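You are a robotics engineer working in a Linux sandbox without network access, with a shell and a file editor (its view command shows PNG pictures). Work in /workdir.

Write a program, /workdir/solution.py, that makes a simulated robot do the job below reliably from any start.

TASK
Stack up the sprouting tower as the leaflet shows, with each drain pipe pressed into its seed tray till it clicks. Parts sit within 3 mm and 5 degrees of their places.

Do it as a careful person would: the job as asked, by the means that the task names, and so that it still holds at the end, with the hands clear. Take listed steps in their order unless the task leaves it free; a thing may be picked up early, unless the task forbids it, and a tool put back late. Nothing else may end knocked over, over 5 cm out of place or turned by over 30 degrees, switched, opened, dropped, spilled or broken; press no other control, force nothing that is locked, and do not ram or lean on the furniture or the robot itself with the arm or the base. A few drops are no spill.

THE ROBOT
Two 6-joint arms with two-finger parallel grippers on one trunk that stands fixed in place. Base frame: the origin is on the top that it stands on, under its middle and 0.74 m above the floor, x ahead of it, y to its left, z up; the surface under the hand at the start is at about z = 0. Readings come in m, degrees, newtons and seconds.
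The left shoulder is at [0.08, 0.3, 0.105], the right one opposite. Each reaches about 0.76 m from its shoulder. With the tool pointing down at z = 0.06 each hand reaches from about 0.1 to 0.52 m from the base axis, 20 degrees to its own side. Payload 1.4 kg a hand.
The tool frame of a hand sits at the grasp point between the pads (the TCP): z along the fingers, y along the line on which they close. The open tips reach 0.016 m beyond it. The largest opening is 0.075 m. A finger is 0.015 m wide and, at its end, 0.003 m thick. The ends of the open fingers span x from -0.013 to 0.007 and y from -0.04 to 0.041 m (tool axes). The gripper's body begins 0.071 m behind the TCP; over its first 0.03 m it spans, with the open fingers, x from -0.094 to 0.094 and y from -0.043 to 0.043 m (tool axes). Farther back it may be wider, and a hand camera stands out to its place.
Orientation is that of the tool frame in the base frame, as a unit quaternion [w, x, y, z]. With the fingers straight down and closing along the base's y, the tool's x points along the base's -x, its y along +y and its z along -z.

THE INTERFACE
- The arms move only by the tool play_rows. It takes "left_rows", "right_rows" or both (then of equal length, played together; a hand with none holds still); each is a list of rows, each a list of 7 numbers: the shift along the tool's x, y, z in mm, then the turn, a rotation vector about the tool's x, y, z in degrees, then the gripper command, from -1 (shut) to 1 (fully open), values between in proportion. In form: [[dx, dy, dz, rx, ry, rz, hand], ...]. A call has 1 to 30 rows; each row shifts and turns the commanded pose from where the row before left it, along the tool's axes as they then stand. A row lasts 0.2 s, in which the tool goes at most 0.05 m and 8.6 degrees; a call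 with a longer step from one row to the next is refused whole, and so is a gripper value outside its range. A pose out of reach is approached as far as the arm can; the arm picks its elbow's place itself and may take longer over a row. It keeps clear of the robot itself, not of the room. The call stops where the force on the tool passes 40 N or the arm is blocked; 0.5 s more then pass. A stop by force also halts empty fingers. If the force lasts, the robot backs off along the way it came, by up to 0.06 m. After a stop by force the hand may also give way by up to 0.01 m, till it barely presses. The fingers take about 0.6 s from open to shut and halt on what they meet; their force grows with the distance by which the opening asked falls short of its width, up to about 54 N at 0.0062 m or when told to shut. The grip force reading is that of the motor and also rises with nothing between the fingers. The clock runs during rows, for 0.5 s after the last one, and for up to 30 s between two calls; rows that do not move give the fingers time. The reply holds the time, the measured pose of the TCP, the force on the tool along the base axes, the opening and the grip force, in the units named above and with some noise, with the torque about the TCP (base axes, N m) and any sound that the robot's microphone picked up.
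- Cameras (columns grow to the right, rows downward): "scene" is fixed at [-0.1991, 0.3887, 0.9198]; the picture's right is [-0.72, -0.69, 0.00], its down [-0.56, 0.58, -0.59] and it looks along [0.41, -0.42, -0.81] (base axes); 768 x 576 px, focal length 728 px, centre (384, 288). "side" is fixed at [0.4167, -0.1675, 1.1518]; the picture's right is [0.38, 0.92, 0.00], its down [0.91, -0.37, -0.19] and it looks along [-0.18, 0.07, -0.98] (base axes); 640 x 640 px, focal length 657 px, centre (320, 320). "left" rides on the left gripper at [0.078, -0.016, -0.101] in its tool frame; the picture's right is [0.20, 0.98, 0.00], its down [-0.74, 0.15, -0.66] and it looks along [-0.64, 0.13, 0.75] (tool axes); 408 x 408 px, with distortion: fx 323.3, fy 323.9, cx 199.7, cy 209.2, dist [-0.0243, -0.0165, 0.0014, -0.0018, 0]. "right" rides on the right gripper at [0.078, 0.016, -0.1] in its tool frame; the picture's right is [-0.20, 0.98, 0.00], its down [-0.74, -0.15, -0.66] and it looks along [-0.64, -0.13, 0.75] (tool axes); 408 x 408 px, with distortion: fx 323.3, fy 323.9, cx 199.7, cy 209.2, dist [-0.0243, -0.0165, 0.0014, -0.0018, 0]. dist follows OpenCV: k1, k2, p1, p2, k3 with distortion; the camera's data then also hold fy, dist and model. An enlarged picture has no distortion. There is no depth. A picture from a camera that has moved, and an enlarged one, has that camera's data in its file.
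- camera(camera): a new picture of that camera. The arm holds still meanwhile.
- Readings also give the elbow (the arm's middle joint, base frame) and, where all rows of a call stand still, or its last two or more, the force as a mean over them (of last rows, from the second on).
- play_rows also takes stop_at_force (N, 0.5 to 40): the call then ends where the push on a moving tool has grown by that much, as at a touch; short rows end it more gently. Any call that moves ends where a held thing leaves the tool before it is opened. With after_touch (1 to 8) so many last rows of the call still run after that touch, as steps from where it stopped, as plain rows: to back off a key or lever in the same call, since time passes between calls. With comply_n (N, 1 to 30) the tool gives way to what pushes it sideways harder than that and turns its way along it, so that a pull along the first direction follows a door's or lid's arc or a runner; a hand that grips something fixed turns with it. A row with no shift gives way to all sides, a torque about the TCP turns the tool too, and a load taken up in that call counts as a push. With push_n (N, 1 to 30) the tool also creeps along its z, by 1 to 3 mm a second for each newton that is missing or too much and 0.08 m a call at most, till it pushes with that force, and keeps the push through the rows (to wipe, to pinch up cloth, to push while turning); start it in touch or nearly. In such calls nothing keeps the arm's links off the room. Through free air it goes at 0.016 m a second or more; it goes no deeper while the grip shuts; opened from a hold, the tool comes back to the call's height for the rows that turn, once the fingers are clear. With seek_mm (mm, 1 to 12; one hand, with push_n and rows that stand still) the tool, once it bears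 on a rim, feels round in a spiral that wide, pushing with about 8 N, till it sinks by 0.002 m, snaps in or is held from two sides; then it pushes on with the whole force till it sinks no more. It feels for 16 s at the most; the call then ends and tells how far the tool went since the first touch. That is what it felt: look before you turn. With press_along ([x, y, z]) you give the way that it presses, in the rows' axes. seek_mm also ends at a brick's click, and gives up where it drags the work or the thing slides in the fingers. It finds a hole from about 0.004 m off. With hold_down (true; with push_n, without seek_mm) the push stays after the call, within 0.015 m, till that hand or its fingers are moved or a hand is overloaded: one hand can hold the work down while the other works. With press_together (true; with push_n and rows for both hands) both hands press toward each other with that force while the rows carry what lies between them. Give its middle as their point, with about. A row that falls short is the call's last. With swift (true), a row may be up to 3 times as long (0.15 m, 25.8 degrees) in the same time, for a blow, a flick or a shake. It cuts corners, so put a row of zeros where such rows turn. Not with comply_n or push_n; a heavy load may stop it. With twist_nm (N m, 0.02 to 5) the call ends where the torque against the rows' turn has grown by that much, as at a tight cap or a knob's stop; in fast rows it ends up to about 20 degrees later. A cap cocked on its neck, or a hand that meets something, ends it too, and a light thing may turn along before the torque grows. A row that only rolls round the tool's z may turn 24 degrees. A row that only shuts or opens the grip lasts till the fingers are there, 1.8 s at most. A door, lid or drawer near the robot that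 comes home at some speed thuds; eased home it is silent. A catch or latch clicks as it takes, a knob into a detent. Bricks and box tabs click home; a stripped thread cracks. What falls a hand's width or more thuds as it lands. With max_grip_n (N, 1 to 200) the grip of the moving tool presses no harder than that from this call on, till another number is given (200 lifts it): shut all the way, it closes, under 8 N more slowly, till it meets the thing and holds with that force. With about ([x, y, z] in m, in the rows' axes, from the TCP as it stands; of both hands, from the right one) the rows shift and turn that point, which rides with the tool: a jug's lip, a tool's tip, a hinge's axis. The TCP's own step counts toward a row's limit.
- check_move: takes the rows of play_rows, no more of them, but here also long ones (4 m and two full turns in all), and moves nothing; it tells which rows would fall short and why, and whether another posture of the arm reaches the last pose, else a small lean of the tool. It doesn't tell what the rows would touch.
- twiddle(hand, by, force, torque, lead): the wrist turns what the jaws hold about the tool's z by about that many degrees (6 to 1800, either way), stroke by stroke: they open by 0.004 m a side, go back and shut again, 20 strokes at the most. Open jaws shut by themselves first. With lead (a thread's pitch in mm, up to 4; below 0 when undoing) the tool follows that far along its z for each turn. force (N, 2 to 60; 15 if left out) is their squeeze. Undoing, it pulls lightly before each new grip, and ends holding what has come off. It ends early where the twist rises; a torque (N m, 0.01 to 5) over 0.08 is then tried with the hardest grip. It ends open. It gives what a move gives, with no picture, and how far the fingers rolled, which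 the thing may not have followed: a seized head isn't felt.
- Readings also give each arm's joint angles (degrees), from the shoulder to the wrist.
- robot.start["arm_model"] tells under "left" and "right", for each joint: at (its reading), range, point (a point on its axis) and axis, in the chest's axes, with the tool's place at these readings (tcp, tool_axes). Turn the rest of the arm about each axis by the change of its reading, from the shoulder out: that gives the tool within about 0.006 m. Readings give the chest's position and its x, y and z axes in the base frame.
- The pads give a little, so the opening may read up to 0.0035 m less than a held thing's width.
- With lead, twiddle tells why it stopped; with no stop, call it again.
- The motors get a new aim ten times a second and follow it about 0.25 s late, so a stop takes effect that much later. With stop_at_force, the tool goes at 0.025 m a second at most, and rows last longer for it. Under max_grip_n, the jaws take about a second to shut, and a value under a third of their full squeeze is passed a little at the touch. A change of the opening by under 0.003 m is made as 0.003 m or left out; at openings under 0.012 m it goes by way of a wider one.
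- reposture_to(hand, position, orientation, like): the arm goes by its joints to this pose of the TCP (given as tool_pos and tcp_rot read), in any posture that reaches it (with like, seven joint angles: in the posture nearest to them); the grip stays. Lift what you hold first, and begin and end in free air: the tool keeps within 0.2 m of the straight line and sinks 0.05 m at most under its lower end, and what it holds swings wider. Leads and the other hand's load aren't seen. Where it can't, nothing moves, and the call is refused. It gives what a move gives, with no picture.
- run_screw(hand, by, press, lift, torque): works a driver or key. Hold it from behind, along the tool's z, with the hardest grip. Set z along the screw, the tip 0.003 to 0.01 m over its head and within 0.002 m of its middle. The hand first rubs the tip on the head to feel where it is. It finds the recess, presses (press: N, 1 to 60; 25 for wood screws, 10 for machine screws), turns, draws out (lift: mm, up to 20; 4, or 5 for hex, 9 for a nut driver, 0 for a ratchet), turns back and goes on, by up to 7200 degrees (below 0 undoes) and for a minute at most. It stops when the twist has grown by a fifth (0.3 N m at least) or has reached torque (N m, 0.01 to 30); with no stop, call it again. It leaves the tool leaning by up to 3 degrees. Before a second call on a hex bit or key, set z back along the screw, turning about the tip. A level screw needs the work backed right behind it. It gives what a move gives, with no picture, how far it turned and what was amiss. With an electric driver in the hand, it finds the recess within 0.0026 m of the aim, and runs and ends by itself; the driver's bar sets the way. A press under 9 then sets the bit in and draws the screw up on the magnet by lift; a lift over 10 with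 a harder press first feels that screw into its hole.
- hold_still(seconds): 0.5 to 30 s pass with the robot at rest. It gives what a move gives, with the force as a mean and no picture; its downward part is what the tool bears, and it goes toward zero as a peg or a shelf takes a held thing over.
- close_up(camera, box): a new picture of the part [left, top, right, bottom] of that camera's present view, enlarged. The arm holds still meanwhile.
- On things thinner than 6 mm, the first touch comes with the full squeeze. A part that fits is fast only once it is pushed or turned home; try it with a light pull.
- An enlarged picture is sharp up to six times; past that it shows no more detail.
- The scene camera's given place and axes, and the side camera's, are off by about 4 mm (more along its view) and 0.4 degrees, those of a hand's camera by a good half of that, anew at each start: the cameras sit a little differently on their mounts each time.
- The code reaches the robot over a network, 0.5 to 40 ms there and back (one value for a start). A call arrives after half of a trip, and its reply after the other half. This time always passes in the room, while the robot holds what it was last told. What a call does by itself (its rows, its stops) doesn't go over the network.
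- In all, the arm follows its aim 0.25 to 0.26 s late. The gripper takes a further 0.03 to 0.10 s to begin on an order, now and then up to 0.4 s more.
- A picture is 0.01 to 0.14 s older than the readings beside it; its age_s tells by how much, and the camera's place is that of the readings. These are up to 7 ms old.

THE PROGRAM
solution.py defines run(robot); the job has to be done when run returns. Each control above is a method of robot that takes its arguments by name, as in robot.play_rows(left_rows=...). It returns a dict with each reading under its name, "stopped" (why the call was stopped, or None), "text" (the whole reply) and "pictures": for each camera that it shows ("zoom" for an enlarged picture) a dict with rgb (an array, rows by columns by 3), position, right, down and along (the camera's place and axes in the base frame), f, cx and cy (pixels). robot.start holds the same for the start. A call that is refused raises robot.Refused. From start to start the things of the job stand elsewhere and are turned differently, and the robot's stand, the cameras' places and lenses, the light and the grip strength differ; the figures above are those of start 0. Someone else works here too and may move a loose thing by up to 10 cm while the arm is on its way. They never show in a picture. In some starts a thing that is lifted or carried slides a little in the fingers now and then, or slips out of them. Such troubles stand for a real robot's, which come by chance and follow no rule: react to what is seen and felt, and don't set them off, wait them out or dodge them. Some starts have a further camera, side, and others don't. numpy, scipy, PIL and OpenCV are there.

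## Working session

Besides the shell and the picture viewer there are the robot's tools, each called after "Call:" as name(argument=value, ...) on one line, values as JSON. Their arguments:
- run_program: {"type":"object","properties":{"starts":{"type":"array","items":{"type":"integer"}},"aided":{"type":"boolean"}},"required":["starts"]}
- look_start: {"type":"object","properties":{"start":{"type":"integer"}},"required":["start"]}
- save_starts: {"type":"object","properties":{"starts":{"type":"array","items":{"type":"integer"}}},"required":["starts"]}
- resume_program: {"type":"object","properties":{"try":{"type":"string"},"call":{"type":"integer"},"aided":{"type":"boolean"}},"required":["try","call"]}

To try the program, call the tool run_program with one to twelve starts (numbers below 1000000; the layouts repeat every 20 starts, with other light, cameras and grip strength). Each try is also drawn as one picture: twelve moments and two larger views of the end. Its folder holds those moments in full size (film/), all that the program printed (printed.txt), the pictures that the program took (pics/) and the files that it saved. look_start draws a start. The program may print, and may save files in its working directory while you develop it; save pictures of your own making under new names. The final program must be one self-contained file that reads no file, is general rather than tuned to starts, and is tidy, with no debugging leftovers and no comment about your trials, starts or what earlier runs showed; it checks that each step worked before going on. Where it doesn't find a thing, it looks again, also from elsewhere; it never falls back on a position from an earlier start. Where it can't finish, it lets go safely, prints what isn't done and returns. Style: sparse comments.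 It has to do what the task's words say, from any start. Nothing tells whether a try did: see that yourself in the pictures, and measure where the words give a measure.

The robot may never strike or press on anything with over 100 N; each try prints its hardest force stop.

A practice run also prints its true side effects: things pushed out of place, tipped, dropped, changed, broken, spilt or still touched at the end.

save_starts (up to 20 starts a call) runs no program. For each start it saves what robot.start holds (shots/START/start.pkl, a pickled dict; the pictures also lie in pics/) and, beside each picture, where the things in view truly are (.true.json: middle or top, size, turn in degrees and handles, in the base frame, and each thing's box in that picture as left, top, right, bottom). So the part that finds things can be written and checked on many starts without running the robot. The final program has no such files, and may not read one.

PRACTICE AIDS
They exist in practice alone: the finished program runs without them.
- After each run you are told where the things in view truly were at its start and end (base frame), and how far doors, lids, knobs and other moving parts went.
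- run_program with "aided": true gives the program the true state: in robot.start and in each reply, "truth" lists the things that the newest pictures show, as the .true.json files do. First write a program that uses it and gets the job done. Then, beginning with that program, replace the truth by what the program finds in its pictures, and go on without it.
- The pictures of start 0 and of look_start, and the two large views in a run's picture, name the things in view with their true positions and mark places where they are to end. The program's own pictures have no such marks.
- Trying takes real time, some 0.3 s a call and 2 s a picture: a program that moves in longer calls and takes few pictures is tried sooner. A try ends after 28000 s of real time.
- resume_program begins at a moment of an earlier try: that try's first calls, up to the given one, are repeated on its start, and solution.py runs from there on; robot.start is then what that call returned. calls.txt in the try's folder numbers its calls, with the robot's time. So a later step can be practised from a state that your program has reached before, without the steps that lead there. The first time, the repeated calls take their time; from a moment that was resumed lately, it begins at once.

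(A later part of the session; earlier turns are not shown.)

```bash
        self.travel(arm, min(options, key=lambda o: o[0])[2])

    def withdraw(self, arm, shift):
        arm.exit = None
        path = [within_reach(arm.side, T, 1.0) for T in line(arm.T, shifted(arm.T, shift), 0.008)]
        path = [inverse(arm.side, T)[0] for T in path if T is not None]
        if path:
            arm.follow(path)

    def park(self, arm):
        if np.abs(arm.q - self.rest[arm]).max() > 5:
            self.travel(arm, self.rest[arm])

    # ---- looking

    def calibrate(self, arm):
        """Find where the hand's camera truly sits, from where it sees the fingertips."""
        rays = {}
        for outward in (12, 55, 75, 0, -68, -80, 35, 100):
            self.travel(arm, rest_posture(arm.side, outward, 0.19, 0.17, 5))
            for s in {1, -1} - set(rays):
                tip = np.array([0.007, s * (arm.opening / 2 + 0.0016), 0.0155])
                view = arm.look(apply(arm.T, [tip]))
                uv = fingertip(view)
                if uv is not None:
                    ray = unit(view.ray(uv)) @ arm.T[:3, :3]
                    rays[s] = (np.eye(3) - np.outer(ray, ray), tip)
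            if len(rays) == 2:
                eye = np.linalg.solve(sum(P for P, _ in rays.values()), sum(P @ tip for P, tip in rays.values()))
                if max(np.linalg.norm(P @ (eye - tip)) for P, tip in rays.values()) < 0.0004:
                    arm.mount, arm.blind = pose(arm.given_mount[:3, :3], eye), 0.0004
                    return
                rays = {}

    def arms_in(self, camera):
        shift = translation(camera.offset - (self.left.offset + self.right.offset) / 2)
        return [s.moved(shift) for arm in self.arms for s in self.solids(arm)]

    def glance(self):
        """Bring the map up to date with the fixed cameras."""
        wanted = [BASIN] if any(arm.held for arm in self.arms) else COUNT
        for camera in self.cameras:
            view = self.room.view(camera, self.arms_in(camera))
            if camera is not self.cameras[0]:
                self.room.register(camera, view)
            self.room.forget_moved(camera, view)
            self.room.search(camera, view, wanted)

    def survey(self, wanted, enough, rounds=3):
        """Look for the wanted kinds of part from one place after another, till there is enough."""
        self.glance()
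        if enough():
            return
        for arm in self.arms:
            self.park(arm)
        self.glance()
        looks = [(self.left, -35), (self.right, -40), (self.right, 15), (self.left, -65), (self.left, -8), (self.right, 50),
                 (self.right, -12), (self.right, -70)]
        for radius, lean in ((0.17, 3), (0.33, 10), (0.1, -10))[:rounds]:
            for arm, outward in looks:
                if not enough() and not arm.held:
                    self.park(self.other(arm))
                    arm.set_opening(OPEN)
                    self.travel(arm, rest_posture(arm.side, outward, radius, 0.17 if lean > 0 else 0.13, lean))
                    view = self.room.view(arm, self.solids(self.other(arm)))
                    self.room.register(arm, view)
                    self.room.search(arm, view, wanted, 0.022)

    def prepare(self):
        scene = self.cameras[0]
        self.room.find_furniture(scene.look(None, self.arms_in(scene)), scene.offset)
        area = np.array([(x, y, 0.02) for x in np.linspace(0.18, 0.52, 8) for y in np.linspace(-0.55, 0.33, 20)])
        for arm in self.arms:
            arm.sync()
            self.calibrate(arm)
            options = [rest_posture(arm.side, a, r, 0.19, lean) for a in (70, 90) for r, lean in ((0.22, 20), (0.38, 25))]
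            hidden = [np.min([s.first_hit(scene.T[:3, 3], area) for s in arm_solids(arm.side, q, OPEN)], 0) < 1 for q in options]
            self.rest[arm] = options[int(np.argmin(np.sum(hidden, 1) + np.array([0, 6, 1, 7])))]
            self.park(arm)
        for camera in self.cameras:
            self.room.find_furniture(camera.look(None, self.arms_in(camera)), camera.offset)
        self.survey(COUNT, lambda: all(shape.small for shape in self.room.missing()), 1)

    # ---- choosing

    def base(self):
        return [b for b in self.room.tower if b.shape in (BASIN, TRAY)][-1]

    def tower_at(self, base):
        """The top of the tower but for its topmost basin or tray, given where that one is seen."""
        tower, motion = self.room.tower, carrying(self.base(), base)
        k = tower.index(self.base())
        return [b.moved(motion) for b in tower[k + 1:] + [b for b in tower[:k] if b.shape in (BASIN, TRAY)][-1:]]

    def placing(self, arm, held, opening):
        """The cost and the tool pose of putting a held part on its seat."""
        base = self.base().moved(translation(arm.offset))
        height, entry, release = seat_of(held.shape, base)
        things, supports = self.surroundings(arm, [b for b in self.room.tower if b.shape not in (BASIN, TRAY)])
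        seat = body_at(held.shape, base.at(height + release), base.axis)
        lifts = (entry - release + 0.008, entry + 0.025)
        cost, T = best_pose(arm.side, held, seat, base.axis, lifts, opening, Obstacles(things), Obstacles(supports))
        if T is not None and held.shape is PIPE:
            lever = jacobian(arm.side, inverse(arm.side, T)[0], seat.origin)[2, 3:5] * 180 / math.pi
            cost += (np.linalg.norm(lever) / 0.025) ** 2
        return cost, T

    def picking(self, arm, part, hold):
        body = part.moved(translation(arm.offset))
        things, supports = self.surroundings(arm, [part])
        lifts = (min(0.02, 1.3 * part.extent), 0.035, 0.05)
        return best_pose(arm.side, hold.body, body, way_out(body), lifts, hold.opening, Obstacles(things), Obstacles(supports))

    def choose(self, shape):
        """The part, arm and hold that do this step most easily."""
        options, onward = [], {}
        for arm in self.arms:
            for hold in HOLDS[shape]:
                if hold.final:
                    onward[arm, hold] = self.placing(arm, hold.body, hold.opening)[0]
        astray = [b for b in self.room.parts(shape) if offset_in(self.base(), b)[0] < BASIN.radius]
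        for part in astray or self.room.parts(shape):
            for arm in self.arms:
                passed_on = 3 + min(cost + h.cost for (a, h), cost in onward.items() if a is not arm)
                for hold in HOLDS[shape]:
                    cost = hold.cost + min(onward.get((arm, hold), passed_on), passed_on + 12)
                    cost += sum(2 + 2 * (a is arm and h is hold) for p, a, h in self.failed if Room.overlap(p, part))
                    if cost < min([o[0] for o in options], default=np.inf):
                        options.append((cost + self.picking(arm, part, hold)[0], part, arm, hold))
        cost, *choice = min(options, key=lambda o: o[0], default=(np.inf,))
        if cost == np.inf:
            raise Setback(f"no way to get at a {shape.name}")
        return choice

    # ---- taking

    def sight(self, arm, expected, others, hiders=()):
        """A first look at a part that should be near where it is expected."""
        shape = expected.shape
        if not shape.small:
            seen = refind(expected, arm.look(hull(expected, 0.025), hiders), others)
            return seen if seen.score > 0.45 else None
        view = arm.look(hull(expected, 0.03), hiders)
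        others = [b for b in others if not b.shape.small]
        spots = colour_spots(view, shape, open_mask(view, view.hiders + others, expected.middle[2]), [], expected.middle[2])
        for spot in sorted(spots, key=lambda p: np.linalg.norm(p - expected.middle))[:2]:
            if np.linalg.norm(spot - expected.middle) < 0.03:
                close = arm.look(hull(body_at(shape, spot, UP, shape.middle[2]), 0.008), hiders)
                seen = identify(close, shape, spot, others, 0.006)
                if seen is not None and seen.score > 0.45:
                    seen = track(seen, [close], 0.001, 2, others)
                    if seen.score > 0.55:
                        return seen

    def close_in(self, arm, seen, T, hold, way, others, hiders=()):
        """Go in to the tool pose T at a part, correcting by sight on the way, and shut the fingers."""
        small = seen.shape.small
        tolerance = {PIPE: 0.0007, BELL: 0.0009}.get(seen.shape, 0.0015)
        outside, tip = 0.02 if small else 0.024, np.array([0, 0, 0.012])
        for lift in (outside + 0.012, outside, 0, 0, 0):
            goal = shifted(T, way * lift)
            goal = within_reach(arm.side, goal, 1.0) if lift > outside else goal
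            if goal is None:
                continue
            arm.exit = way * (0.07 - lift)
            if np.linalg.norm(goal[:3, 3] - arm.T[:3, 3]) > 0.004:
                arm.glide(goal, 0.008 if lift else 0.005)
            if lift <= outside:
                arm.settle(goal, tip, tolerance, tolerance * (2.5 if lift else 1.3), 1.5, way, 5)
            now = track(seen, [arm.look(hull(seen, 0.006), hiders)], 0.003 if lift else 0.0015, 3 if lift else 2, others)
            if now.score < 0.4 or np.linalg.norm(now.middle - seen.middle) > (0.012 if lift else 0.005):
                raise Setback(f"the {seen.shape.name} is not where it was")
            T, seen = carrying(seen, now) @ T, now
            miss = np.linalg.norm(arm.error(T, tip)[:3])
            if not lift and miss < 1.8 * tolerance:
                break
        else:
            if miss > 3 * tolerance:
                raise Setback(f"the fingers did not get round the {seen.shape.name}")
        before = arm.T
        arm.set_opening(0)
        if not max(hold.width - 0.0042, 0.001) < arm.opening < hold.width + (0.003 if small else 0.004):
            arm.set_opening(hold.opening)
            raise Setback(f"the fingers missed the {seen.shape.name}")
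        arm.hold, arm.held = hold, squared(seen.moved(inv(before)), hold)

    def check_load(self, arm, view=None, others=()):
        """See how the held part lies in the fingers now; it can only have slid or swung between them."""
        body, R = arm.held.moved(arm.T), arm.T[:3, :3]
        view = view or arm.look(hull(body, 0.012))

        def within(start, shift, tilt):
            return track(start, [view], R * [shift, 0.0006, shift], R * [1.0, tilt, 1.0], others)

        seen = within(body, 0.001, 2)
        if seen.score < 0.6:
            wider = max((within(within(body, s, t), 0.001, 2) for s, t in ((0.003, 7), (0.006, 16))), key=lambda b: b.score)
            seen = wider if wider.score > seen.score + 0.05 else seen
        if seen.score < 0.4:
            raise Setback(f"the {body.shape.name} can't be seen in the fingers")
        arm.held = seen.moved(inv(arm.T))
        return seen

    def fetch(self, shape):
        self.survey([shape], lambda: self.room.parts(shape))
        part, arm, hold = self.choose(shape)
        self.failed.append((part, arm, hold))
        self.park(self.other(arm))
        arm.set_opening(max(hold.opening, 0.04))
        self.hover(arm, self.picking(arm, part, hold)[1], way_out(part), 0.045, 0.09)
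        self.room.register(arm, self.room.view(arm, []), part.middle)
        self.room.loose.remove(part)
        others = [b.moved(translation(arm.offset)) for b in self.room.loose + self.room.tower]
        seen = self.sight(arm, part.moved(translation(arm.offset)), others)
        if seen is None:
            raise Setback(f"the {shape.name} has gone from its place")
        arm.offset[2] = np.clip(seen.middle[2] - part.middle[2], -0.012, 0.012)
        found = seen.moved(translation(-arm.offset))
        self.room.loose = [part if b.shape is shape and Room.overlap(b, found, 0.005) else b for b in self.room.loose] + [found]
        T = self.picking(arm, found, hold)[1]
        if T is None:
            raise Setback(f"the {shape.name} lies otherwise than thought")
        if np.linalg.norm(rotvec(T[:3, :3] @ arm.T[:3, :3].T)) > 25:
            self.hover(arm, T, way_out(found), 0.045, 0.09)
            seen = self.sight(arm, seen, others) or seen
            T = carrying(found.moved(translation(arm.offset)), seen) @ T
        arm.set_opening(hold.opening)
        others = [b.moved(translation(arm.offset)) for b in self.room.loose + self.room.tower if b is not found]
        self.close_in(arm, seen, T, hold, way_out(seen), others)
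        self.room.loose.remove(found)
        self.withdraw(arm, way_out(seen) * 0.07)
        self.check_load(arm)
        return arm

    def meeting(self, giver, taker):
        """Poses in mid air at which the taker can get the part from the giver."""
        shape, rng, options = giver.held.shape, np.random.default_rng(len(self.failed)), []
        holds = [(h.cost + self.placing(taker, h.body, h.opening)[0], h) for h in HOLDS[shape] if h.final]
        holds = [h for h in sorted(holds, key=lambda h: h[0])[:3] if h[0] < np.inf]
        around = [Obstacles(self.surroundings(arm)[0] + [CLUTTER]) for arm in (giver, taker)]
        toward, nothing = bearing(arm_base(taker.side) - arm_base(giver.side)), Obstacles([])
        for n in range(400):
            if len(options) > 12 or options and n > 120:
                break
            point = rng.uniform([0.2, -0.06, 0.11], [0.4, 0.14, 0.22])
            rise = math.radians(rng.uniform(0, 80))
            axis = heading(toward + rng.uniform(-70, 70)) * math.cos(rise) + UP * math.sin(rise)
            body = body_at(shape, point, axis)
            giving, G = best_pose(giver.side, giver.held, body, UP, (0.005,), OPEN / 2, around[0], nothing, 20)
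            if G is None:
                continue
            q = inverse(giver.side, G)[0]
            if around[0].clearance(arm_points(giver.side, q, OPEN / 2), 0.02) < 0.02:
                continue
            partner = Obstacles(arm_solids(giver.side, q, giver.opening))
            for cost, hold in holds:
                taking, T = best_pose(taker.side, hold.body, body, axis, (0.05, 0.02), hold.opening, partner, nothing, 15)
                if T is not None and around[1].clearance(arm_points(taker.side, inverse(taker.side, T)[0], hold.opening), 0.02) >= 0.02:
                    upward = (T @ taker.mount)[2, 2]
                    options.append((cost + giving + taking + 2 * max(upward + 0.3, 0), q, hold, inv(G) @ T))
        if not options:
            raise Setback(f"no way to pass the {shape.name} from hand to hand")
        return min(options, key=lambda o: o[0])[1:]

    def hand_over(self, giver):
        taker = self.other(giver)
        q, hold, relative = self.meeting(giver, taker)
        planned = giver.held
        self.travel(giver, q)
        body = self.check_load(giver)
        T = carrying(planned.moved(giver.T), body) @ giver.T @ relative
        taker.set_opening(0.04)
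        self.hover(taker, T, body.axis, 0.045, 0.06)
        spot = nearest_patch(taker.look(hull(body, 0.022)), body)
        tries = [body] + ([body.moved(translation(spot - body.middle))] if spot is not None else [])
        view = taker.look(hull(tries[-1], 0.01))
        seen = max((track(fit(b, [view], 0.005, 6), [view], 0.001, 2) for b in tries), key=lambda b: b.score)
        hiders = hand_solids(carrying(body, seen) @ giver.T, giver.opening, 0.001)
        view.hiders += hiders
        seen = track(seen, [view], 0.002, 3)
        if seen.score < 0.5:
            raise Setback(f"the {body.shape.name} can't be seen in the other hand")
        taker.set_opening(hold.opening)
        self.close_in(taker, seen, carrying(body, seen) @ T, hold, seen.axis, [], hiders)
        giver.hold = giver.held = None
        giver.set_opening(body.shape.radius * 2 + 0.018)
        self.withdraw(taker, seen.axis * 0.06)
        self.check_load(taker)
        return taker

    # ---- putting

    def post(self, spotter, arm, T):
        """Send the free arm to where its camera has a clear view of the other one coming down to T."""
        base, rng, options = self.base().moved(translation(spotter.offset)), np.random.default_rng(len(self.failed)), []
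        target = base.at(base.shape.high + 0.01)
        rims = np.array([target + heading(a) * 0.06 + UP * z for a in range(0, 360, 20) for z in (-0.012, 0.045)])
        busy = self.solids(arm)[:-1] + arm_solids(arm.side, inverse(arm.side, T)[0], arm.opening)
        obstacles = Obstacles(self.obstacles(spotter).solids + busy)
        for _ in range(400):
            R = tool_axes(bearing(target - arm_base(spotter.side)) + rng.uniform(-70, 70), rng.uniform(15, 55))
            distance = rng.uniform(0.22, 0.38)
            ray = unit([0, rng.uniform(-0.4, -0.15), 1.0])
            S = pose(R, target - R @ apply(spotter.mount, ray * distance))
            q, margin = inverse(spotter.side, S)
            balls = arm_points(spotter.side, q, OPEN)
            if margin > 4 and min(obstacles.clearance(balls, 0.03), own_clearance(spotter.side, q, balls) + 0.01) >= 0.03:
                view = View(spotter.camera.lens, S @ spotter.mount)
                hidden = np.min([s.first_hit(view.eye, rims) for s in busy + hand_solids(S, OPEN)], 0) < 1
                steep = math.degrees(math.asin(unit(view.eye - target)[2]))
                cost = 4 * (hidden | ~view.inside(view.project(rims), 8)).mean() + 2 * distance + ((steep - 30) / 30) ** 2
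                options.append((cost, q))
                if len(options) > 40:
                    break
        if not options:
            raise Setback("no place from which to watch the tower")
        spotter.set_opening(OPEN)
        self.travel(spotter, min(options, key=lambda o: o[0])[1])

    def watch(self, spotter, arm, base, first):
        """See the tower and the part over it from the side: gives the base as each of the two arms has it."""
        body = self.check_load(arm)
        if first:
            seen = body.moved(translation(spotter.offset - arm.offset))
            view = spotter.look(np.vstack([hull(base, 0.02), hull(seen, 0.02)]), arm_solids(arm.side, arm.q, arm.opening, 0.005))
            base = refind(base, view, self.tower_at(base))
            spotter.offset = base.origin - self.base().origin
            seen = refind(seen, view)
        else:
            seen = body.moved(self.between_arms)
        hiders = [s.moved(carrying(body, seen)) for s in arm_solids(arm.side, arm.q, arm.opening, 0.002)]
        view = spotter.look(np.vstack([hull(base, 0.004), hull(seen, 0.008)]), hiders)
        seen = fit(fit(seen, [view], 0.003, 2, [base]), [view], 0.001, 1, [base])
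        again = fit(base, [view], 0.0008, 0.5, [seen] + self.tower_at(base))
        if again.score < 0.35 or seen.score < 0.35:
            raise Setback("the tower is not where it was")
        self.between_arms = carrying(body, seen)
        return again, again.moved(inv(self.between_arms))

    def sight_seat(self, arm, base, first):
        """See the held part and the tray that takes it; gives that tray and the body to centre on."""
        shape, body = arm.held.shape, arm.held.moved(arm.T)
        views = [arm.look()]
        if shape.small:
            views.append(arm.look(np.vstack([hull(body, 0.006), hull(body_at(BELL, base.at(0.005), base.axis), 0.006)])))
        body = self.check_load(arm, views[-1], [] if first else [base] + self.tower_at(base))
        if first:
            base = refind(base, views[0], [body] + self.tower_at(base))
        else:
            base = fit(base, views[:1], 0.002, 1.5, [body] + self.tower_at(base))
        base = fit(base, views, 0.0012, 1, [body] + self.tower_at(base))
        if base.score < 0.35:
            raise Setback("the tower is not where it was")
        if shape is BELL:
            pipe, mesh = self.tower_at(base)[:2]
            mesh = fit(mesh, views, 0.001, 1, [base, body, pipe])
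            return base, body_at(TRAY, mesh.at(MESH.high), base.axis, FLOOR + MESH.high)
        return base, base

    def place(self, arm):
        shape, hold, spotter = arm.held.shape, arm.hold, self.other(arm)
        self.park(spotter)
        T = self.placing(arm, arm.held, hold.opening)[1]
        base = self.base().moved(translation(arm.offset))
        height, entry, release = seat_of(shape, base)
        clear = base.shape.high - height - release
        self.hover(arm, T, base.axis, clear + 0.025, clear + 0.05)
        watched, stacked = self.base().moved(translation(spotter.offset)), shape in (TRAY, LID)

        def look(first=False):
            nonlocal base, watched
            if stacked:
                watched, base = self.watch(spotter, arm, watched, first)
                return base
            base, target = self.sight_seat(arm, base, first)
            return target

        if stacked:
            self.post(spotter, arm, T)
        target = look(True)
        arm.offset = base.origin - self.base().origin
        T = carrying(arm.held.moved(T), body_at(shape, target.at(height + release), target.axis)) @ T
        tolerance = {PIPE: 0.0006, BELL: 0.0006, MESH: 0.0008}.get(shape, 0.0009)
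        for n, gap in enumerate((0.012, 0.004, 0.004, 0.004, 0.004, 0.004)):
            T = carrying(arm.held.moved(T), body_at(shape, target.at(height + entry + gap), target.axis)) @ T
            arm.exit = base.axis * (clear + 0.03 - entry * (not stacked))
            if n < 2:
                arm.glide(T if n else within_reach(arm.side, T, 1.0), 0.008)
            if n:
                arm.settle(T, arm.held.origin, tolerance, 0.0018, 1.2, target.axis, 5)
            target = look()
            aside, above, lean = offset_in(target, arm.held.moved(arm.T))
            print(f"   align {aside * 1e3:.1f} {(above - height - entry) * 1e3:.1f} {lean:.1f}")
            if n and aside < 1.5 * tolerance and lean < 2.2:
                break
        arm.exit = base.axis * (clear + 0.035 + 0.015 * stacked)
        arm.glide(carrying(arm.held.moved(arm.T), body_at(shape, target.at(height + release - 0.001), target.axis)) @ arm.T, 0.003, 2)
        if shape is PIPE:
            look()
            print("   before press", np.round(np.multiply(offset_in(base, arm.held.moved(arm.T)), [1e3, 1e3, 1]) - [0, height * 1e3, 0], 1))
            self.press(arm, -base.axis)
        look()
        aside, above, lean = offset_in(base, arm.held.moved(arm.T))
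        print(f"   seated {aside * 1e3:.1f} {(above - height) * 1e3:.1f} {lean:.1f}")
        if above - height - release > 0.004 or aside > 0.004:
            raise Setback(f"the {shape.name} did not go down to its seat")
        arm.hold = arm.held = None
        arm.set_opening(hold.opening)
        self.withdraw(arm, arm.exit)
        if stacked:
            self.inspect(spotter, shape, watched, self.solids(arm, 0.008))
        else:
            self.inspect(arm, shape, base, [])

    def inspect(self, eye, shape, base, hiders):
        """Enter the part that was let go into the tower if it sits as it should, else among the loose ones."""
        height = seat_of(shape, base)[0]
        part = body_at(shape, base.at(height), base.axis)
        views = [eye.look(np.vstack([hull(base, 0.006), hull(part, 0.006)]), hiders)]
        base = fit(base, views, 0.001 if hiders else 0.004, 1 if hiders else 2, [part] + self.tower_at(base))
        part = body_at(shape, base.at(height), base.axis)
        if shape.small:
            views.append(eye.look(hull(part, 0.01)))
        others = [base] + self.tower_at(base)
        seen = track(part, views, 0.001, 2, others)
        if seen.score < 0.55:
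            seen = max(seen, track(track(part, views, 0.004, 6, others), views, 0.001, 2, others), key=lambda b: b.score)
        aside, above, lean = offset_in(base, seen)
        print(f"   inspect {shape.name} {seen.score:.2f} {aside * 1e3:.1f} {(above - height) * 1e3:.1f} {lean:.1f}")
        if seen.score > 0.35 and aside < 0.0028 and abs(above - height) < 0.0025 and lean < 4:
            self.room.tower.append(body_at(shape, self.base().at(height)))
            return
        if seen.score > 0.35:
            self.room.loose.append(seen.moved(carrying(base, self.base())))
        raise Setback(f"the {shape.name} does not sit right")

    def press(self, arm, way):
        start, point = arm.q, apply(arm.T, arm.held.origin)
        for force in range(3, 34, 3):
            torque = jacobian(arm.side, arm.q, point)[:3].T @ way * force * 180 / math.pi
            lead = np.degrees(torque / STIFFNESS) + np.where(np.abs(torque) > 0.1 * force, np.sign(torque), 0) * STICTION
            arm.play([forward(arm.side, start + lead)[0]] * 3)
            print("   press", force, np.round((apply(arm.T, arm.held.origin) - point) * 1e3, 1), np.round(arm.q - start, 1), arm.reply[arm.side + "_ft_force"], "click" in arm.reply["text"])
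            if "click" in arm.reply["text"]:
                break
        arm.play(line(arm.aim, arm.relax(), 0.02))

    def set_down(self, arm):
        """Put the held part on a free spot between the arms, in whichever way it can rest."""
        shape, held, opening = arm.held.shape, arm.held, arm.hold.opening
        things, supports = map(Obstacles, self.surroundings(arm))
        rng, options = np.random.default_rng(len(self.failed)), []
        for _ in range(3000):
            point = rng.uniform([0.14, -0.55, 0.02], [0.46, 0.33, 0.02])
            axis = rng.choice([a for a in resting_axes(shape) if abs(a[2]) < 0.9 or a[2] * arm.hold.body.axis[2] < 0])
            body = self.room.grounded(body_at(shape, point - UP * (0.015 - shape.middle[2]), axis, shape.middle[2]), point + UP)
            body = body.moved(translation(arm.offset))
            foot = np.array([[*(body.middle + heading(a) * (shape.extent + 0.012))[:2], arm.offset[2] + 0.02, 0] for a in range(0, 360, 30)])
            heights = [supports.clearance(foot[k:k + 1], 1) for k in range(len(foot))]
            if np.ptp(heights) < 0.001 and things.clearance(np.vstack([foot, foot.mean(0)]), 0.02) >= 0.02:
                cost, T = best_pose(arm.side, held, body, UP, (0.03, 0.05), opening, things, supports, 20)
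                if T is not None:
                    options.append((cost + 60 * np.linalg.norm(point - [0.26, -0.03, 0.02]), T, body))
                if len(options) > 15:
                    break
        if not options:
            raise Setback(f"no place to put the {shape.name} down")
        _, T, body = min(options, key=lambda o: o[0])
        self.park(self.other(arm))
        self.hover(arm, T, UP, 0.045, 0.09)
        arm.exit = UP * 0.07
        arm.glide(shifted(T, UP * 0.012), 0.008)
        arm.glide(shifted(T, -UP * 0.004), 0.003, 2)
        arm.hold = arm.held = None
        arm.set_opening(opening)
        self.room.loose.append(body.moved(translation(-arm.offset)))
        self.withdraw(arm, arm.exit)

    def back_off(self):
        for arm in self.arms:
            if arm.held is not None and arm.opening < max(0.001, arm.hold.width - 0.0075):
                arm.hold = arm.held = None
            if arm.exit is not None:
                self.withdraw(arm, arm.exit)

    def add(self, shape):
        self.failed = []
        for attempt in range(4):
            try:
                self.back_off()
                arm = next((arm for arm in self.arms if arm.held), None)
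                if not self.room.tower or arm and attempt:
                    self.survey([BASIN], lambda: self.room.tower)
                if not self.room.tower:
                    raise Setback("the basin is nowhere to be seen")
                arm = arm or self.fetch(shape)
                if not arm.hold.final:
                    arm = self.hand_over(arm)
                if self.placing(arm, arm.held, arm.hold.opening)[1] is None:
                    self.set_down(arm)
                else:
                    self.place(arm)
                    return True
            except Setback as setback:
                print(f"{setback}; trying again")
        return False


def run(robot):
    job = Job(robot)
    job.prepare()
    for shape in STEPS:
        if not job.add(shape):
            print(f"Not done: the {shape.name}")
            break
    job.back_off()
    for arm in job.arms:
        job.park(arm)
E
python3 - <<'E'
s=open('/workdir/dev/hook.py').read()
s=s.replace("def overlay(view,b,others):","def overlay(view,b,others,plain):").replace("e=Edges(b,[view],others,3,300)","e=Edges(b,[view],others,3,300,plain)")
s=s.replace("for (n,name),(v,b,o) in PENDING.items(): cv2.imwrite(f'fit/{n:04d}_{name}.jpg',overlay(v,b,o))","for (n,name),(v,b,o,p) in PENDING.items(): cv2.imwrite(f'fit/{n:04d}_{name}.jpg',overlay(v,b,o,p))")
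a=s.index("def fit(guess");b=s.index("def brief")
s=s[:a]+'''VIEWS={};FITS=[]
def fit(guess,views,shift,tilt,others=(),plain=False,count=260):
    b=_fit(guess,views,shift,tilt,others,plain,count)
    if PENDING and all(k[0]<views[0].n for k in PENDING): flush()
    f=sys._getframe(1);chain=[]
    while f and len(chain)<6: chain.append(f.f_code.co_name);f=f.f_back
    caller=[c for c in chain if c not in ('track','<genexpr>','<listcomp>','within','refind')][0]
    if caller not in ('forget_moved','register'):
        many=caller=='identify' or 'refind' in chain or '<genexpr>' in chain
        for v in views:
            key=(v.n,b.shape.name)
            if key not in PENDING or not many or b.score>PENDING[key][1].score: PENDING[key]=(v,b,list(others),plain)
        if caller!='identify':
            for v in views: VIEWS[v.n]=(v.T,v.hiders)
            FITS.append(dict(n=[v.n for v in views],caller=caller,guess=guess,shift=shift,tilt=tilt,others=list(others),plain=plain,out=b))
            ev(f"     fit {caller} {b.shape.name} {b.score:.2f} n{b.seen} d{b.doubt*1e3:.2f} moved {np.round((b.middle-guess.middle)*1e3,1)} {angle(b.axis,guess.axis):.1f}")
    return b
'''+s[b:]
s=s.replace("'inspect','set_down')","'post','set_down')")
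s=s.replace("flush(); pickle.dump(LOG","flush(); P(open('fits.pkl','wb')).dump((VIEWS,FITS)); pickle.dump(LOG")
s=s.replace("if not str(a[0]).startswith(' '): _print(f\"[{REC.n}]\",*a)","if not str(a[0]).startswith(' '): _print(f\"[{REC.n}]\",*a)")
s=s.replace("        P(open(f'state/{REC.n}.pkl','wb')).dump(job)","        for c in job.cameras+[x.camera for x in job.arms]: c.lens['rgb']=np.zeros(c.lens['rgb'].shape[:2]+(0,),np.uint8)\n        P(open(f'state/{REC.n}.pkl','wb')).dump(job)")
open('/workdir/dev/hook.py','w').write(s)
E
sh build.sh
```

```text
(no output)
```

Call:
run_program(starts=[26,20])

```text
start 26: the program ran to its end; ended at 255 s after 264 calls; force stops 0; side effects: none; picture: runs/009_start26/film.png
truly, at the start (base frame, m): sprouter basin middle [0.295, -0.127, 0.023], turned -82.0 degrees; seed tray middle [0.299, 0.228, 0.032], turned -111.0 degrees; seed mesh middle [0.437, -0.303, 0.017], turned -90.0 degrees; siphon bell middle [0.239, 0.092, 0.022], turned -157.0 degrees; seed tray middle [0.496, 0.225, 0.029], turned 162.0 degrees; seed mesh middle [0.477, -0.459, 0.017], turned 145.0 degrees; siphon bell middle [0.26, 0.043, 0.022], turned -90.0 degrees; seed tray middle [0.437, 0.043, 0.032], turned -90.0 degrees; seed mesh middle [0.278, -0.513, 0.017], turned -47.0 degrees; siphon bell middle [0.26, -0.001, 0.022], turned -90.0 degrees; sprouter lid middle [0.283, -0.344, 0.024], turned -106.0 degrees; drain pipe middle [0.32, 0.087, 0.022], turned -90.0 degrees; drain pipe middle [0.32, 0.043, 0.022], turned -90.0 degrees; drain pipe middle [0.351, -0.009, 0.015], turned -32.0 degrees; sprouting tower mesh board middle [0.365, -0.375, 0.004], turned -90.0 degrees; sprouting tower tray board middle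 [0.365, 0.115, 0.009], turned -90.0 degrees
truly, at the end (base frame, m): sprouter basin middle [0.295, -0.127, 0.023], turned -82.0 degrees; seed tray middle [0.299, 0.228, 0.032], turned -111.0 degrees; seed mesh middle [0.295, -0.129, 0.059], turned -50.0 degrees; siphon bell middle [0.239, 0.092, 0.022], turned -157.0 degrees; seed tray middle [0.496, 0.225, 0.029], turned 162.0 degrees; seed mesh middle [0.477, -0.459, 0.017], turned 145.0 degrees; siphon bell middle [0.26, 0.043, 0.022], turned -90.0 degrees; seed tray middle [0.295, -0.128, 0.062], turned -79.0 degrees; seed mesh middle [0.278, -0.513, 0.017], turned -47.0 degrees; siphon bell middle [0.26, -0.001, 0.022], turned -90.0 degrees; sprouter lid middle [0.283, -0.344, 0.024], turned -106.0 degrees; drain pipe middle [0.32, 0.087, 0.022], turned -90.0 degrees; drain pipe middle [0.295, -0.128, 0.059], turned -126.0 degrees; drain pipe middle [0.351, -0.009, 0.016], turned -32.0 degrees; berry jam jar middle [0.179, 0.535, 0.022], turned -81.0 degrees; sprouting tower mesh board middle [0.365, -0.375, 0.004], turned -90.0 degrees
[197] the bell is not where it was; trying again
[215] the bell is not where it was; trying again
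[233] the bell is not where it was; trying again
[261] the bell is not where it was; trying again
[261] Not done: the bell
cpu 25

start 20: the program ran to its end; ended at 383 s after 329 calls; force stops 0; side effects: none; picture: runs/009_start20/film.png
truly, at the start (base frame, m): sprouter basin middle [0.261, -0.133, 0.023], turned -29.0 degrees; seed tray middle [0.245, 0.259, 0.031], turned 52.0 degrees; seed mesh middle [0.387, -0.303, 0.017], turned -90.0 degrees; siphon bell middle [0.191, 0.123, 0.022], turned -147.0 degrees; seed tray middle [0.452, 0.25, 0.029], turned 93.0 degrees; seed mesh middle [0.382, -0.492, 0.017], turned -115.0 degrees; siphon bell middle [0.214, 0.073, 0.022], turned -138.0 degrees; seed tray middle [0.387, 0.043, 0.032], turned -90.0 degrees; seed mesh middle [0.172, -0.484, 0.016], turned -130.0 degrees; siphon bell middle [0.434, 0.133, 0.022], turned 91.0 degrees; sprouter lid middle [0.243, -0.303, 0.024], turned -90.0 degrees; drain pipe middle [0.21, 0.029, 0.015], turned -40.0 degrees; drain pipe middle [0.356, 0.153, 0.015], turned -44.0 degrees; drain pipe middle [0.306, 0.014, 0.015], turned -38.0 degrees; sprouting tower mesh board middle [0.315, -0.375, 0.004], turned -90.0 degrees; sprouting tower tray board middle [0.315, 0.115, 0.009], turned -90.0 degrees
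truly, at the end (base frame, m): sprouter basin middle [0.261, -0.133, 0.023], turned -29.0 degrees; seed tray middle [0.245, 0.259, 0.031], turned 52.0 degrees; seed mesh middle [0.262, -0.133, 0.059], turned -50.0 degrees; siphon bell middle [0.191, 0.123, 0.022], turned -147.0 degrees; seed tray middle [0.452, 0.25, 0.029], turned 93.0 degrees; seed mesh middle [0.382, -0.492, 0.017], turned -115.0 degrees; siphon bell middle [0.214, 0.073, 0.022], turned -138.0 degrees; seed tray middle [0.262, -0.134, 0.062], turned -91.0 degrees; seed mesh middle [0.172, -0.484, 0.016], turned -130.0 degrees; siphon bell middle [0.434, 0.133, 0.022], turned 91.0 degrees; sprouter lid middle [0.243, -0.303, 0.024], turned -90.0 degrees; drain pipe middle [0.219, 0.024, 0.015], turned 84.0 degrees; drain pipe middle [0.262, -0.134, 0.059], turned 31.0 degrees; drain pipe middle [0.306, 0.014, 0.015], turned -38.0 degrees; label feeder middle [0.276, 0.54, 0.038], turned -90.0 degrees; pepper relish jar middle [0.047, 0.535, 0.022], turned -99.0 degrees
[118] the fingers missed the pipe; trying again
[222] the tower is not where it was; trying again
[258] the bell is not where it was; trying again
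[281] the bell is not where it was; trying again
[304] the bell is not where it was; trying again
[326] the bell is not where it was; trying again
[326] Not done: the bell
cpu 27
```

```bash
cd /workdir && grep -v "MAP\|> travel\|CHECKP" runs/009_start20/events.txt | cut -c1-150 | sed -n '8,175p'
```

```text
[56 63s] < choose (tray@[0.369 0.044 0.032]/1,-10 right hold6) cpu 0.3
[60 81s] > sight right tray@[0.385 0.045 0.032]/1,-10
[61 81s]      fit sight tray 0.53 n319 d0.45 moved [-0.  -0.   1.1] 1.1
[61 81s]      fit sight tray 0.53 n319 d0.44 moved [-0. -0.  0.] 0.0
[61 81s]      fit sight tray 0.53 n319 d0.45 moved [-0.  -0.   1.1] 1.1
[61 81s]      fit sight tray 0.53 n319 d0.44 moved [ 0.  0. -0.] 0.0
[61 81s] < sight tray@[0.385 0.045 0.033]/1,-90 cpu 0.2
[62 82s] > close_in right tray@[0.385 0.045 0.033]/1,-90
[64 84s]      fit close_in tray 0.58 n242 d0.51 moved [ 1.8 -3.   0.7] 0.4
[69 88s]      fit close_in tray 0.54 n233 d0.53 moved [-0.8  0.1  0.4] 0.1
[75 93s]      fit close_in tray 0.52 n205 d0.46 moved [-0.5  0.8 -0.1] 0.2
[78 96s]      fit check_load tray 0.59 n190 d0.46 moved [ 0.5 -0.4 -0.6] 0.5
[78 96s]      fit check_load tray 0.60 n191 d0.51 moved [ 0.6 -0.3 -0.7] 0.5
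[78 96s]      fit check_load tray 0.61 n190 d0.45 moved [ 0.  -0.1  0. ] 0.0
[78 96s]      fit check_load tray 0.61 n191 d0.51 moved [ 0.6 -0.3 -0.7] 0.6
[78 96s]      fit check_load tray 0.61 n190 d0.45 moved [ 0.  -0.1  0. ] 0.0
[78 96s] > place right
[79 100s] > post left right
[83 110s]      fit check_load tray 0.56 n189 d0.43 moved [-0.3 -0.7 -1.3] 0.3
[83 110s]      fit check_load tray 0.56 n189 d0.46 moved [-0.2 -0.7 -1.4] 0.3
[83 110s]      fit check_load tray 0.57 n189 d0.42 moved [ 0. -0. -0.] 0.1
[83 110s]      fit check_load tray 0.56 n189 d0.47 moved [-0.2 -0.6 -1.4] 0.3
[83 110s]      fit check_load tray 0.57 n189 d0.42 moved [ 0. -0.  0.] 0.1
[84 110s]      fit watch basin 0.61 n407 d0.49 moved [14.4  0.6 -0.6] 1.9
[84 110s]      fit watch basin 0.61 n407 d0.48 moved [0. 0. 0.] 0.0
[84 110s]      fit watch basin 0.61 n407 d0.49 moved [14.5  0.6 -0.6] 1.9
[84 110s]      fit watch basin 0.61 n407 d0.48 moved [ 0. -0.  0.] 0.0
[84 110s]      fit watch tray 0.71 n284 d0.47 moved [18.   5.4  0.8] 2.3
[84 110s]      fit watch tray 0.71 n284 d0.46 moved [0.  0.1 0. ] 0.0
[84 110s]      fit watch tray 0.71 n284 d0.47 moved [18.   5.5  0.9] 2.2
[84 110s]      fit watch tray 0.71 n284 d0.46 moved [0. 0. 0.] 0.0
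[85 110s]      fit watch tray 0.72 n288 d0.38 moved [-0.  -0.2 -0.1] 0.0
[85 110s]      fit watch tray 0.72 n288 d0.36 moved [-0. -0. -0.] 0.0
[85 110s]      fit watch basin 0.75 n321 d0.36 moved [ 0. -0. -0.] 0.0
[87 112s]      fit check_load tray 0.56 n190 d0.45 moved [ 0.1 -0.   0.1] 0.1
[87 112s]      fit check_load tray 0.56 n190 d0.50 moved [ 0.2 -0.   0.1] 0.1
[87 112s]      fit check_load tray 0.56 n190 d0.45 moved [ 0. -0.  0.] 0.0
[87 112s]      fit check_load tray 0.56 n190 d0.51 moved [ 0.1 -0.   0.1] 0.1
[87 112s]      fit check_load tray 0.56 n190 d0.45 moved [ 0. -0.  0.] 0.0
[88 112s]      fit watch tray 0.66 n319 d0.34 moved [ 0.2  0.5 -0.1] 0.1
[88 112s]      fit watch tray 0.65 n319 d0.32 moved [0. 0. 0.] 0.0
[88 112s]      fit watch basin 0.75 n252 d0.43 moved [-0.   0.2  0.1] 0.0
[88 112s]    align 2.0 12.5 0.6
[92 115s]      fit check_load tray 0.55 n189 d0.46 moved [ 0.1 -0.3 -0.2] 0.1
[92 115s]      fit check_load tray 0.55 n189 d0.51 moved [ 0.1 -0.2 -0.2] 0.1
[92 115s]      fit check_load tray 0.55 n189 d0.45 moved [ 0. -0. -0.] 0.0
[92 115s]      fit check_load tray 0.55 n189 d0.52 moved [ 0.1 -0.2 -0.2] 0.1
[92 115s]      fit check_load tray 0.55 n189 d0.45 moved [ 0. -0. -0.] 0.0
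[93 115s]      fit watch tray 0.65 n331 d0.32 moved [-0.  -0.4  0. ] 0.1
[93 115s]      fit watch tray 0.65 n331 d0.31 moved [-0. -0. -0.] 0.0
[93 115s]      fit watch basin 0.74 n223 d0.48 moved [0.1 0.1 0.1] 0.1
[93 115s]    align 0.7 2.2 0.2
[95 117s]      fit check_load tray 0.52 n190 d0.48 moved [-0.3 -0.3  0. ] 0.3
[95 117s]      fit check_load tray 0.52 n191 d0.53 moved [-0.3 -0.4  0.1] 0.3
[95 117s]      fit check_load tray 0.52 n191 d0.48 moved [-0. -0.  0.] 0.0
[95 117s]      fit check_load tray 0.52 n191 d0.54 moved [-0.3 -0.4  0.1] 0.3
[95 117s]      fit check_load tray 0.52 n191 d0.48 moved [ 0. -0.  0.] 0.0
[96 117s]      fit watch tray 0.59 n297 d0.37 moved [ 0.5 -0.4  0.4] 0.1
[96 117s]      fit watch tray 0.59 n297 d0.35 moved [ 0. -0. -0.] 0.0
[96 117s]      fit watch basin 0.66 n156 d0.50 moved [ 0.2 -0.1  0.1] 0.2
[96 117s]    seated 1.2 -0.1 0.1
[99 122s]      fit inspect basin 0.65 n157 d0.57 moved [ 0.  -0.1  0.1] 0.2
[99 122s]      fit inspect tray 0.62 n324 d0.35 moved [ 1.1 -0.4 -0.2] 0.3
[99 122s]    inspect tray 0.62 1.2 -0.1 0.3
[99 122s] > back_off
[99 122s] > survey (pipe) <function Job.fetch.
[101 122s] > choose pipe
[101 122s] < choose (pipe@[0.195 0.029 0.016]/99,22 left hold8) cpu 0.2
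[106 134s] > sight left pipe@[0.209 0.033 0.016]/99,22
[108 134s]      fit sight pipe 0.83 n251 d0.32 moved [0. 0. 0.] 0.0
[108 134s] < sight pipe@[0.212 0.036 0.017]/100,23 cpu 0.4
[109 136s] > close_in left pipe@[0.212 0.036 0.017]/100,23
[111 138s]      fit close_in pipe 0.83 n248 d0.26 moved [ 1.  -0.  -1.7] 0.7
[114 140s]      fit close_in pipe 0.82 n249 d0.24 moved [ 0.1 -0.7  0.3] 0.1
[116 141s]      fit close_in pipe 0.83 n245 d0.22 moved [ 0.5  0.1 -0.7] 0.2
[118 143s] the fingers missed the pipe; trying again
[118 143s] > back_off
[119 146s] > survey (pipe) <function Job.fetch.
[124 146s] > choose pipe
[124 146s] < choose (pipe@[0.339 0.153 0.016]/99,-104 left hold8) cpu 0.2
[128 161s] > sight left pipe@[0.356 0.154 0.016]/99,-104
[130 161s]      fit sight pipe 0.82 n253 d0.33 moved [ 0.  0. -0.] 0.1
[130 161s] < sight pipe@[0.358 0.155 0.015]/99,-103 cpu 0.4
[131 162s] > close_in left pipe@[0.358 0.155 0.015]/99,-103
[133 164s]      fit close_in pipe 0.80 n250 d0.26 moved [ 0.2 -1.8 -0.9] 0.4
[137 167s]      fit close_in pipe 0.80 n247 d0.24 moved [-0.4 -0.3  0.2] 0.1
[139 169s]      fit close_in pipe 0.80 n244 d0.22 moved [ 0.3 -0.1 -0.7] 0.1
[142 172s]      fit check_load pipe 0.76 n232 d0.31 moved [ 0.4 -0.2  0.7] 0.4
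[142 172s] > hand_over left
[142 172s] > meeting left right
[142 172s] < meeting ([ -1.938  -7.447 115.494  53.689 -46.311  67.401] hold1 [0.031 0.001 0.013]) cpu 0.2
[144 176s]      fit check_load pipe 0.79 n232 d0.29 moved [ 0.5  0.6 -0. ] 0.1
[149 187s]      fit hand_over pipe 0.67 n232 d0.51 moved [-3.3 -0.2  2.6] 2.3
[149 187s]      fit hand_over pipe 0.73 n232 d0.44 moved [0. 0. 0.] 0.0
[149 187s]      fit hand_over pipe 0.72 n229 d0.47 moved [-0. -0.  0.] 0.0
[150 188s] > close_in right pipe@[0.318 0.13  0.19 ]/61,-135
[152 189s]      fit close_in pipe 0.73 n230 d0.36 moved [-0.1 -0.   0.2] 0.2
[155 191s]      fit close_in pipe 0.73 n231 d0.34 moved [ 2.4 -1.   0.9] 0.3
[157 193s]      fit close_in pipe 0.71 n233 d0.29 moved [ 0.5  0.1 -0.9] 0.4
[161 198s]      fit check_load pipe 0.76 n131 d0.53 moved [ 0.8 -0.7 -1.1] 0.3
[161 198s] < hand_over right cpu 0.7
[161 198s] > place right
[165 207s]      fit check_load pipe 0.81 n132 d0.60 moved [-0.  -0.1 -0.1] 0.4
[165 207s]      fit sight_seat tray 0.59 n319 d0.38 moved [2.2 0.9 0. ] 1.7
[165 207s]      fit sight_seat tray 0.59 n319 d0.38 moved [ 0.  0. -0.] 0.0
[165 207s]      fit sight_seat tray 0.59 n319 d0.38 moved [2.2 0.9 0. ] 1.7
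[165 207s]      fit sight_seat tray 0.59 n319 d0.38 moved [ 0.  0. -0.] 0.0
[165 207s]      fit sight_seat tray 0.59 n449 d0.29 moved [-0.  -0.2  0. ] 0.3
[168 210s]      fit check_load pipe 0.70 n129 d0.54 moved [-0.2 -0.1  0.3] 0.7
[168 210s]      fit sight_seat tray 0.53 n309 d0.22 moved [ 0.4 -0.7  0. ] 0.2
[168 210s]      fit sight_seat tray 0.50 n372 d0.22 moved [-0.  -0.1 -0. ] 0.1
[168 210s]    align 2.7 11.1 0.8
[172 212s]      fit check_load pipe 0.71 n131 d0.51 moved [-0.1 -0.1  0. ] 0.5
[172 212s]      fit sight_seat tray 0.48 n297 d0.21 moved [-0.3 -0.4  1. ] 0.1
[172 212s]      fit sight_seat tray 0.46 n352 d0.20 moved [0. 0. 0.] 0.0
[172 212s]    align 0.7 4.1 0.8
[175 214s]      fit check_load pipe 0.75 n131 d0.49 moved [-0. -0.  0.] 0.1
[175 214s]      fit sight_seat tray 0.49 n261 d0.26 moved [-0.1  1.  -1. ] 0.2
[175 214s]      fit sight_seat tray 0.43 n344 d0.20 moved [ 0.  -0.1 -0. ] 0.1
[175 214s]    before press [1.2 6.8 0.9]
[176 215s]    press 3 [-2.4 -0.2 -3.7] [0.1 0.7 0.2 0.1 0.1 0.1] [1.4, 0.8, 2.0] False
[177 216s]    press 6 [-2.5 -0.7 -5.2] [0.  0.9 0.3 0.1 0.1 0.1] [1.4, 1.4, 7.7] False
[178 217s]    press 9 [-2.4 -1.1 -5.4] [0.  1.  0.3 0.1 0.1 0.1] [2.1, 1.5, 9.2] False
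[179 219s]    press 12 [-2.8 -1.4 -5.7] [-0.1  1.   0.3  0.1  0.2  0.1] [1.8, 1.1, 12.2] False
[180 220s] SOUND heard: snap
[180 220s]    press 15 [-3.1 -0.9 -6.8] [ 0.1  1.   0.6 -0.2  0.1  0.1] [1.5, 1.7, 15.5] False
[181 221s]    press 18 [-3.  -1.2 -7.1] [ 0.   1.1  0.6 -0.2  0.2  0.1] [-0.3, -1.0, 17.0] False
[182 222s]    press 21 [-3.3 -1.  -7.2] [ 0.1  1.1  0.6 -0.2  0.1  0.1] [1.8, 1.2, 20.0] False
[183 223s]    press 24 [-4.4 -2.3 -8.8] [ 0.   1.2  0.9 -0.2  0.2  0.1] [0.6, -0.1, 21.8] False
[184 224s]    press 27 [ -5.5  -2.3 -10.7] [ 0.1  1.5  1.  -0.2  0.2  0.1] [1.7, 0.9, 23.9] False
[185 226s]    press 30 [ -6.   -2.1 -11.5] [ 0.2  1.7  1.1 -0.3  0.1  0.1] [2.8, 1.7, 27.9] False
[186 227s]    press 33 [ -6.2  -2.1 -11.7] [ 0.2  1.7  1.1 -0.3  0.2  0.1] [0.2, -1.1, 28.9] False
[189 228s]      fit check_load pipe 0.68 n111 d0.51 moved [ 0.1  0.1 -0. ] 0.4
[189 228s]      fit sight_seat tray 0.48 n264 d0.20 moved [-0.8  0.1  0. ] 0.2
[189 228s]      fit sight_seat tray 0.47 n294 d0.19 moved [-0. -0. -0.] 0.0
[189 228s]    seated 0.6 0.7 0.3
[192 232s]      fit inspect tray 0.67 n290 d0.24 moved [0.5 0.1 0.1] 0.1
[193 232s]      fit inspect pipe 0.70 n429 d0.47 moved [-0.4 -0.4  1. ] 0.4
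[193 232s]    inspect pipe 0.70 0.6 1.0 0.4
[193 232s] > back_off
[193 232s] > survey (mesh) <function Job.fetch.
[195 232s] > choose mesh
[195 232s] < choose (mesh@[ 0.369 -0.297  0.018]/1,-27 right hold2) cpu 0.2
[198 238s] > sight right mesh@[ 0.388 -0.304  0.018]/1,-27
[199 238s]      fit sight mesh 0.82 n202 d0.35 moved [ 0.1 -0.  -2. ] 0.7
[199 238s]      fit sight mesh 0.82 n202 d0.35 moved [ 0. -0. -0.] 0.0
[199 238s]      fit sight mesh 0.82 n202 d0.35 moved [ 0.1 -0.  -2. ] 0.7
[199 238s]      fit sight mesh 0.82 n202 d0.35 moved [ 0. -0. -0.] 0.0
[199 238s] < sight mesh@[ 0.388 -0.304  0.016]/1,-77 cpu 0.2
[200 239s] > close_in right mesh@[ 0.388 -0.304  0.016]/1,-77
[202 240s]      fit close_in mesh 0.74 n231 d0.20 moved [-0.3  0.2 -0.3] 0.2
[205 242s]      fit close_in mesh 0.73 n227 d0.20 moved [-0.4 -0.6  0.3] 0.3
[208 245s]      fit close_in mesh 0.71 n220 d0.18 moved [-0.4 -0.1  0.2] 0.2
[211 249s]      fit check_load mesh 0.69 n204 d0.21 moved [ 0.4 -0.   0.1] 0.2
[211 249s] > place right
[213 253s]      fit check_load mesh 0.74 n206 d0.23 moved [ 0.   0.1 -0. ] 0.2
[213 253s]      fit sight_seat tray 0.46 n146 d1.06 moved [-3.2  4.6  2.4] 1.5
[213 253s]      fit sight_seat tray 0.46 n146 d0.92 moved [-0.  0.  0.] 0.1
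[213 253s]      fit sight_seat tray 0.46 n146 d1.07 moved [-3.2  4.6  2.4] 1.5
[213 253s]      fit sight_seat tray 0.46 n146 d0.91 moved [-0.  0.  0.] 0.0
[213 253s]      fit sight_seat tray 0.46 n146 d0.73 moved [-0.  0.  0.] 0.0
[215 254s]      fit check_load mesh 0.64 n206 d0.25 moved [-0. -0. -0.] 0.1
[215 254s]      fit sight_seat tray 0.50 n144 d0.76 moved [ 1.4 -0.6 -0.5] 0.2
[215 254s]      fit sight_seat tray 0.47 n150 d0.65 moved [ 0.1 -0.  -0.1] 0.1
[215 254s]    align 2.7 15.1 0.7
[222 259s]      fit check_load mesh 0.59 n205 d0.26 moved [-0.  -0.1 -0. ] 0.1
[222 259s]      fit check_load mesh 0.59 n205 d0.26 moved [-0.  -0.1 -0. ] 0.1
[222 259s]      fit check_load mesh 0.59 n205 d0.25 moved [ 0. -0.  0.] 0.0
```

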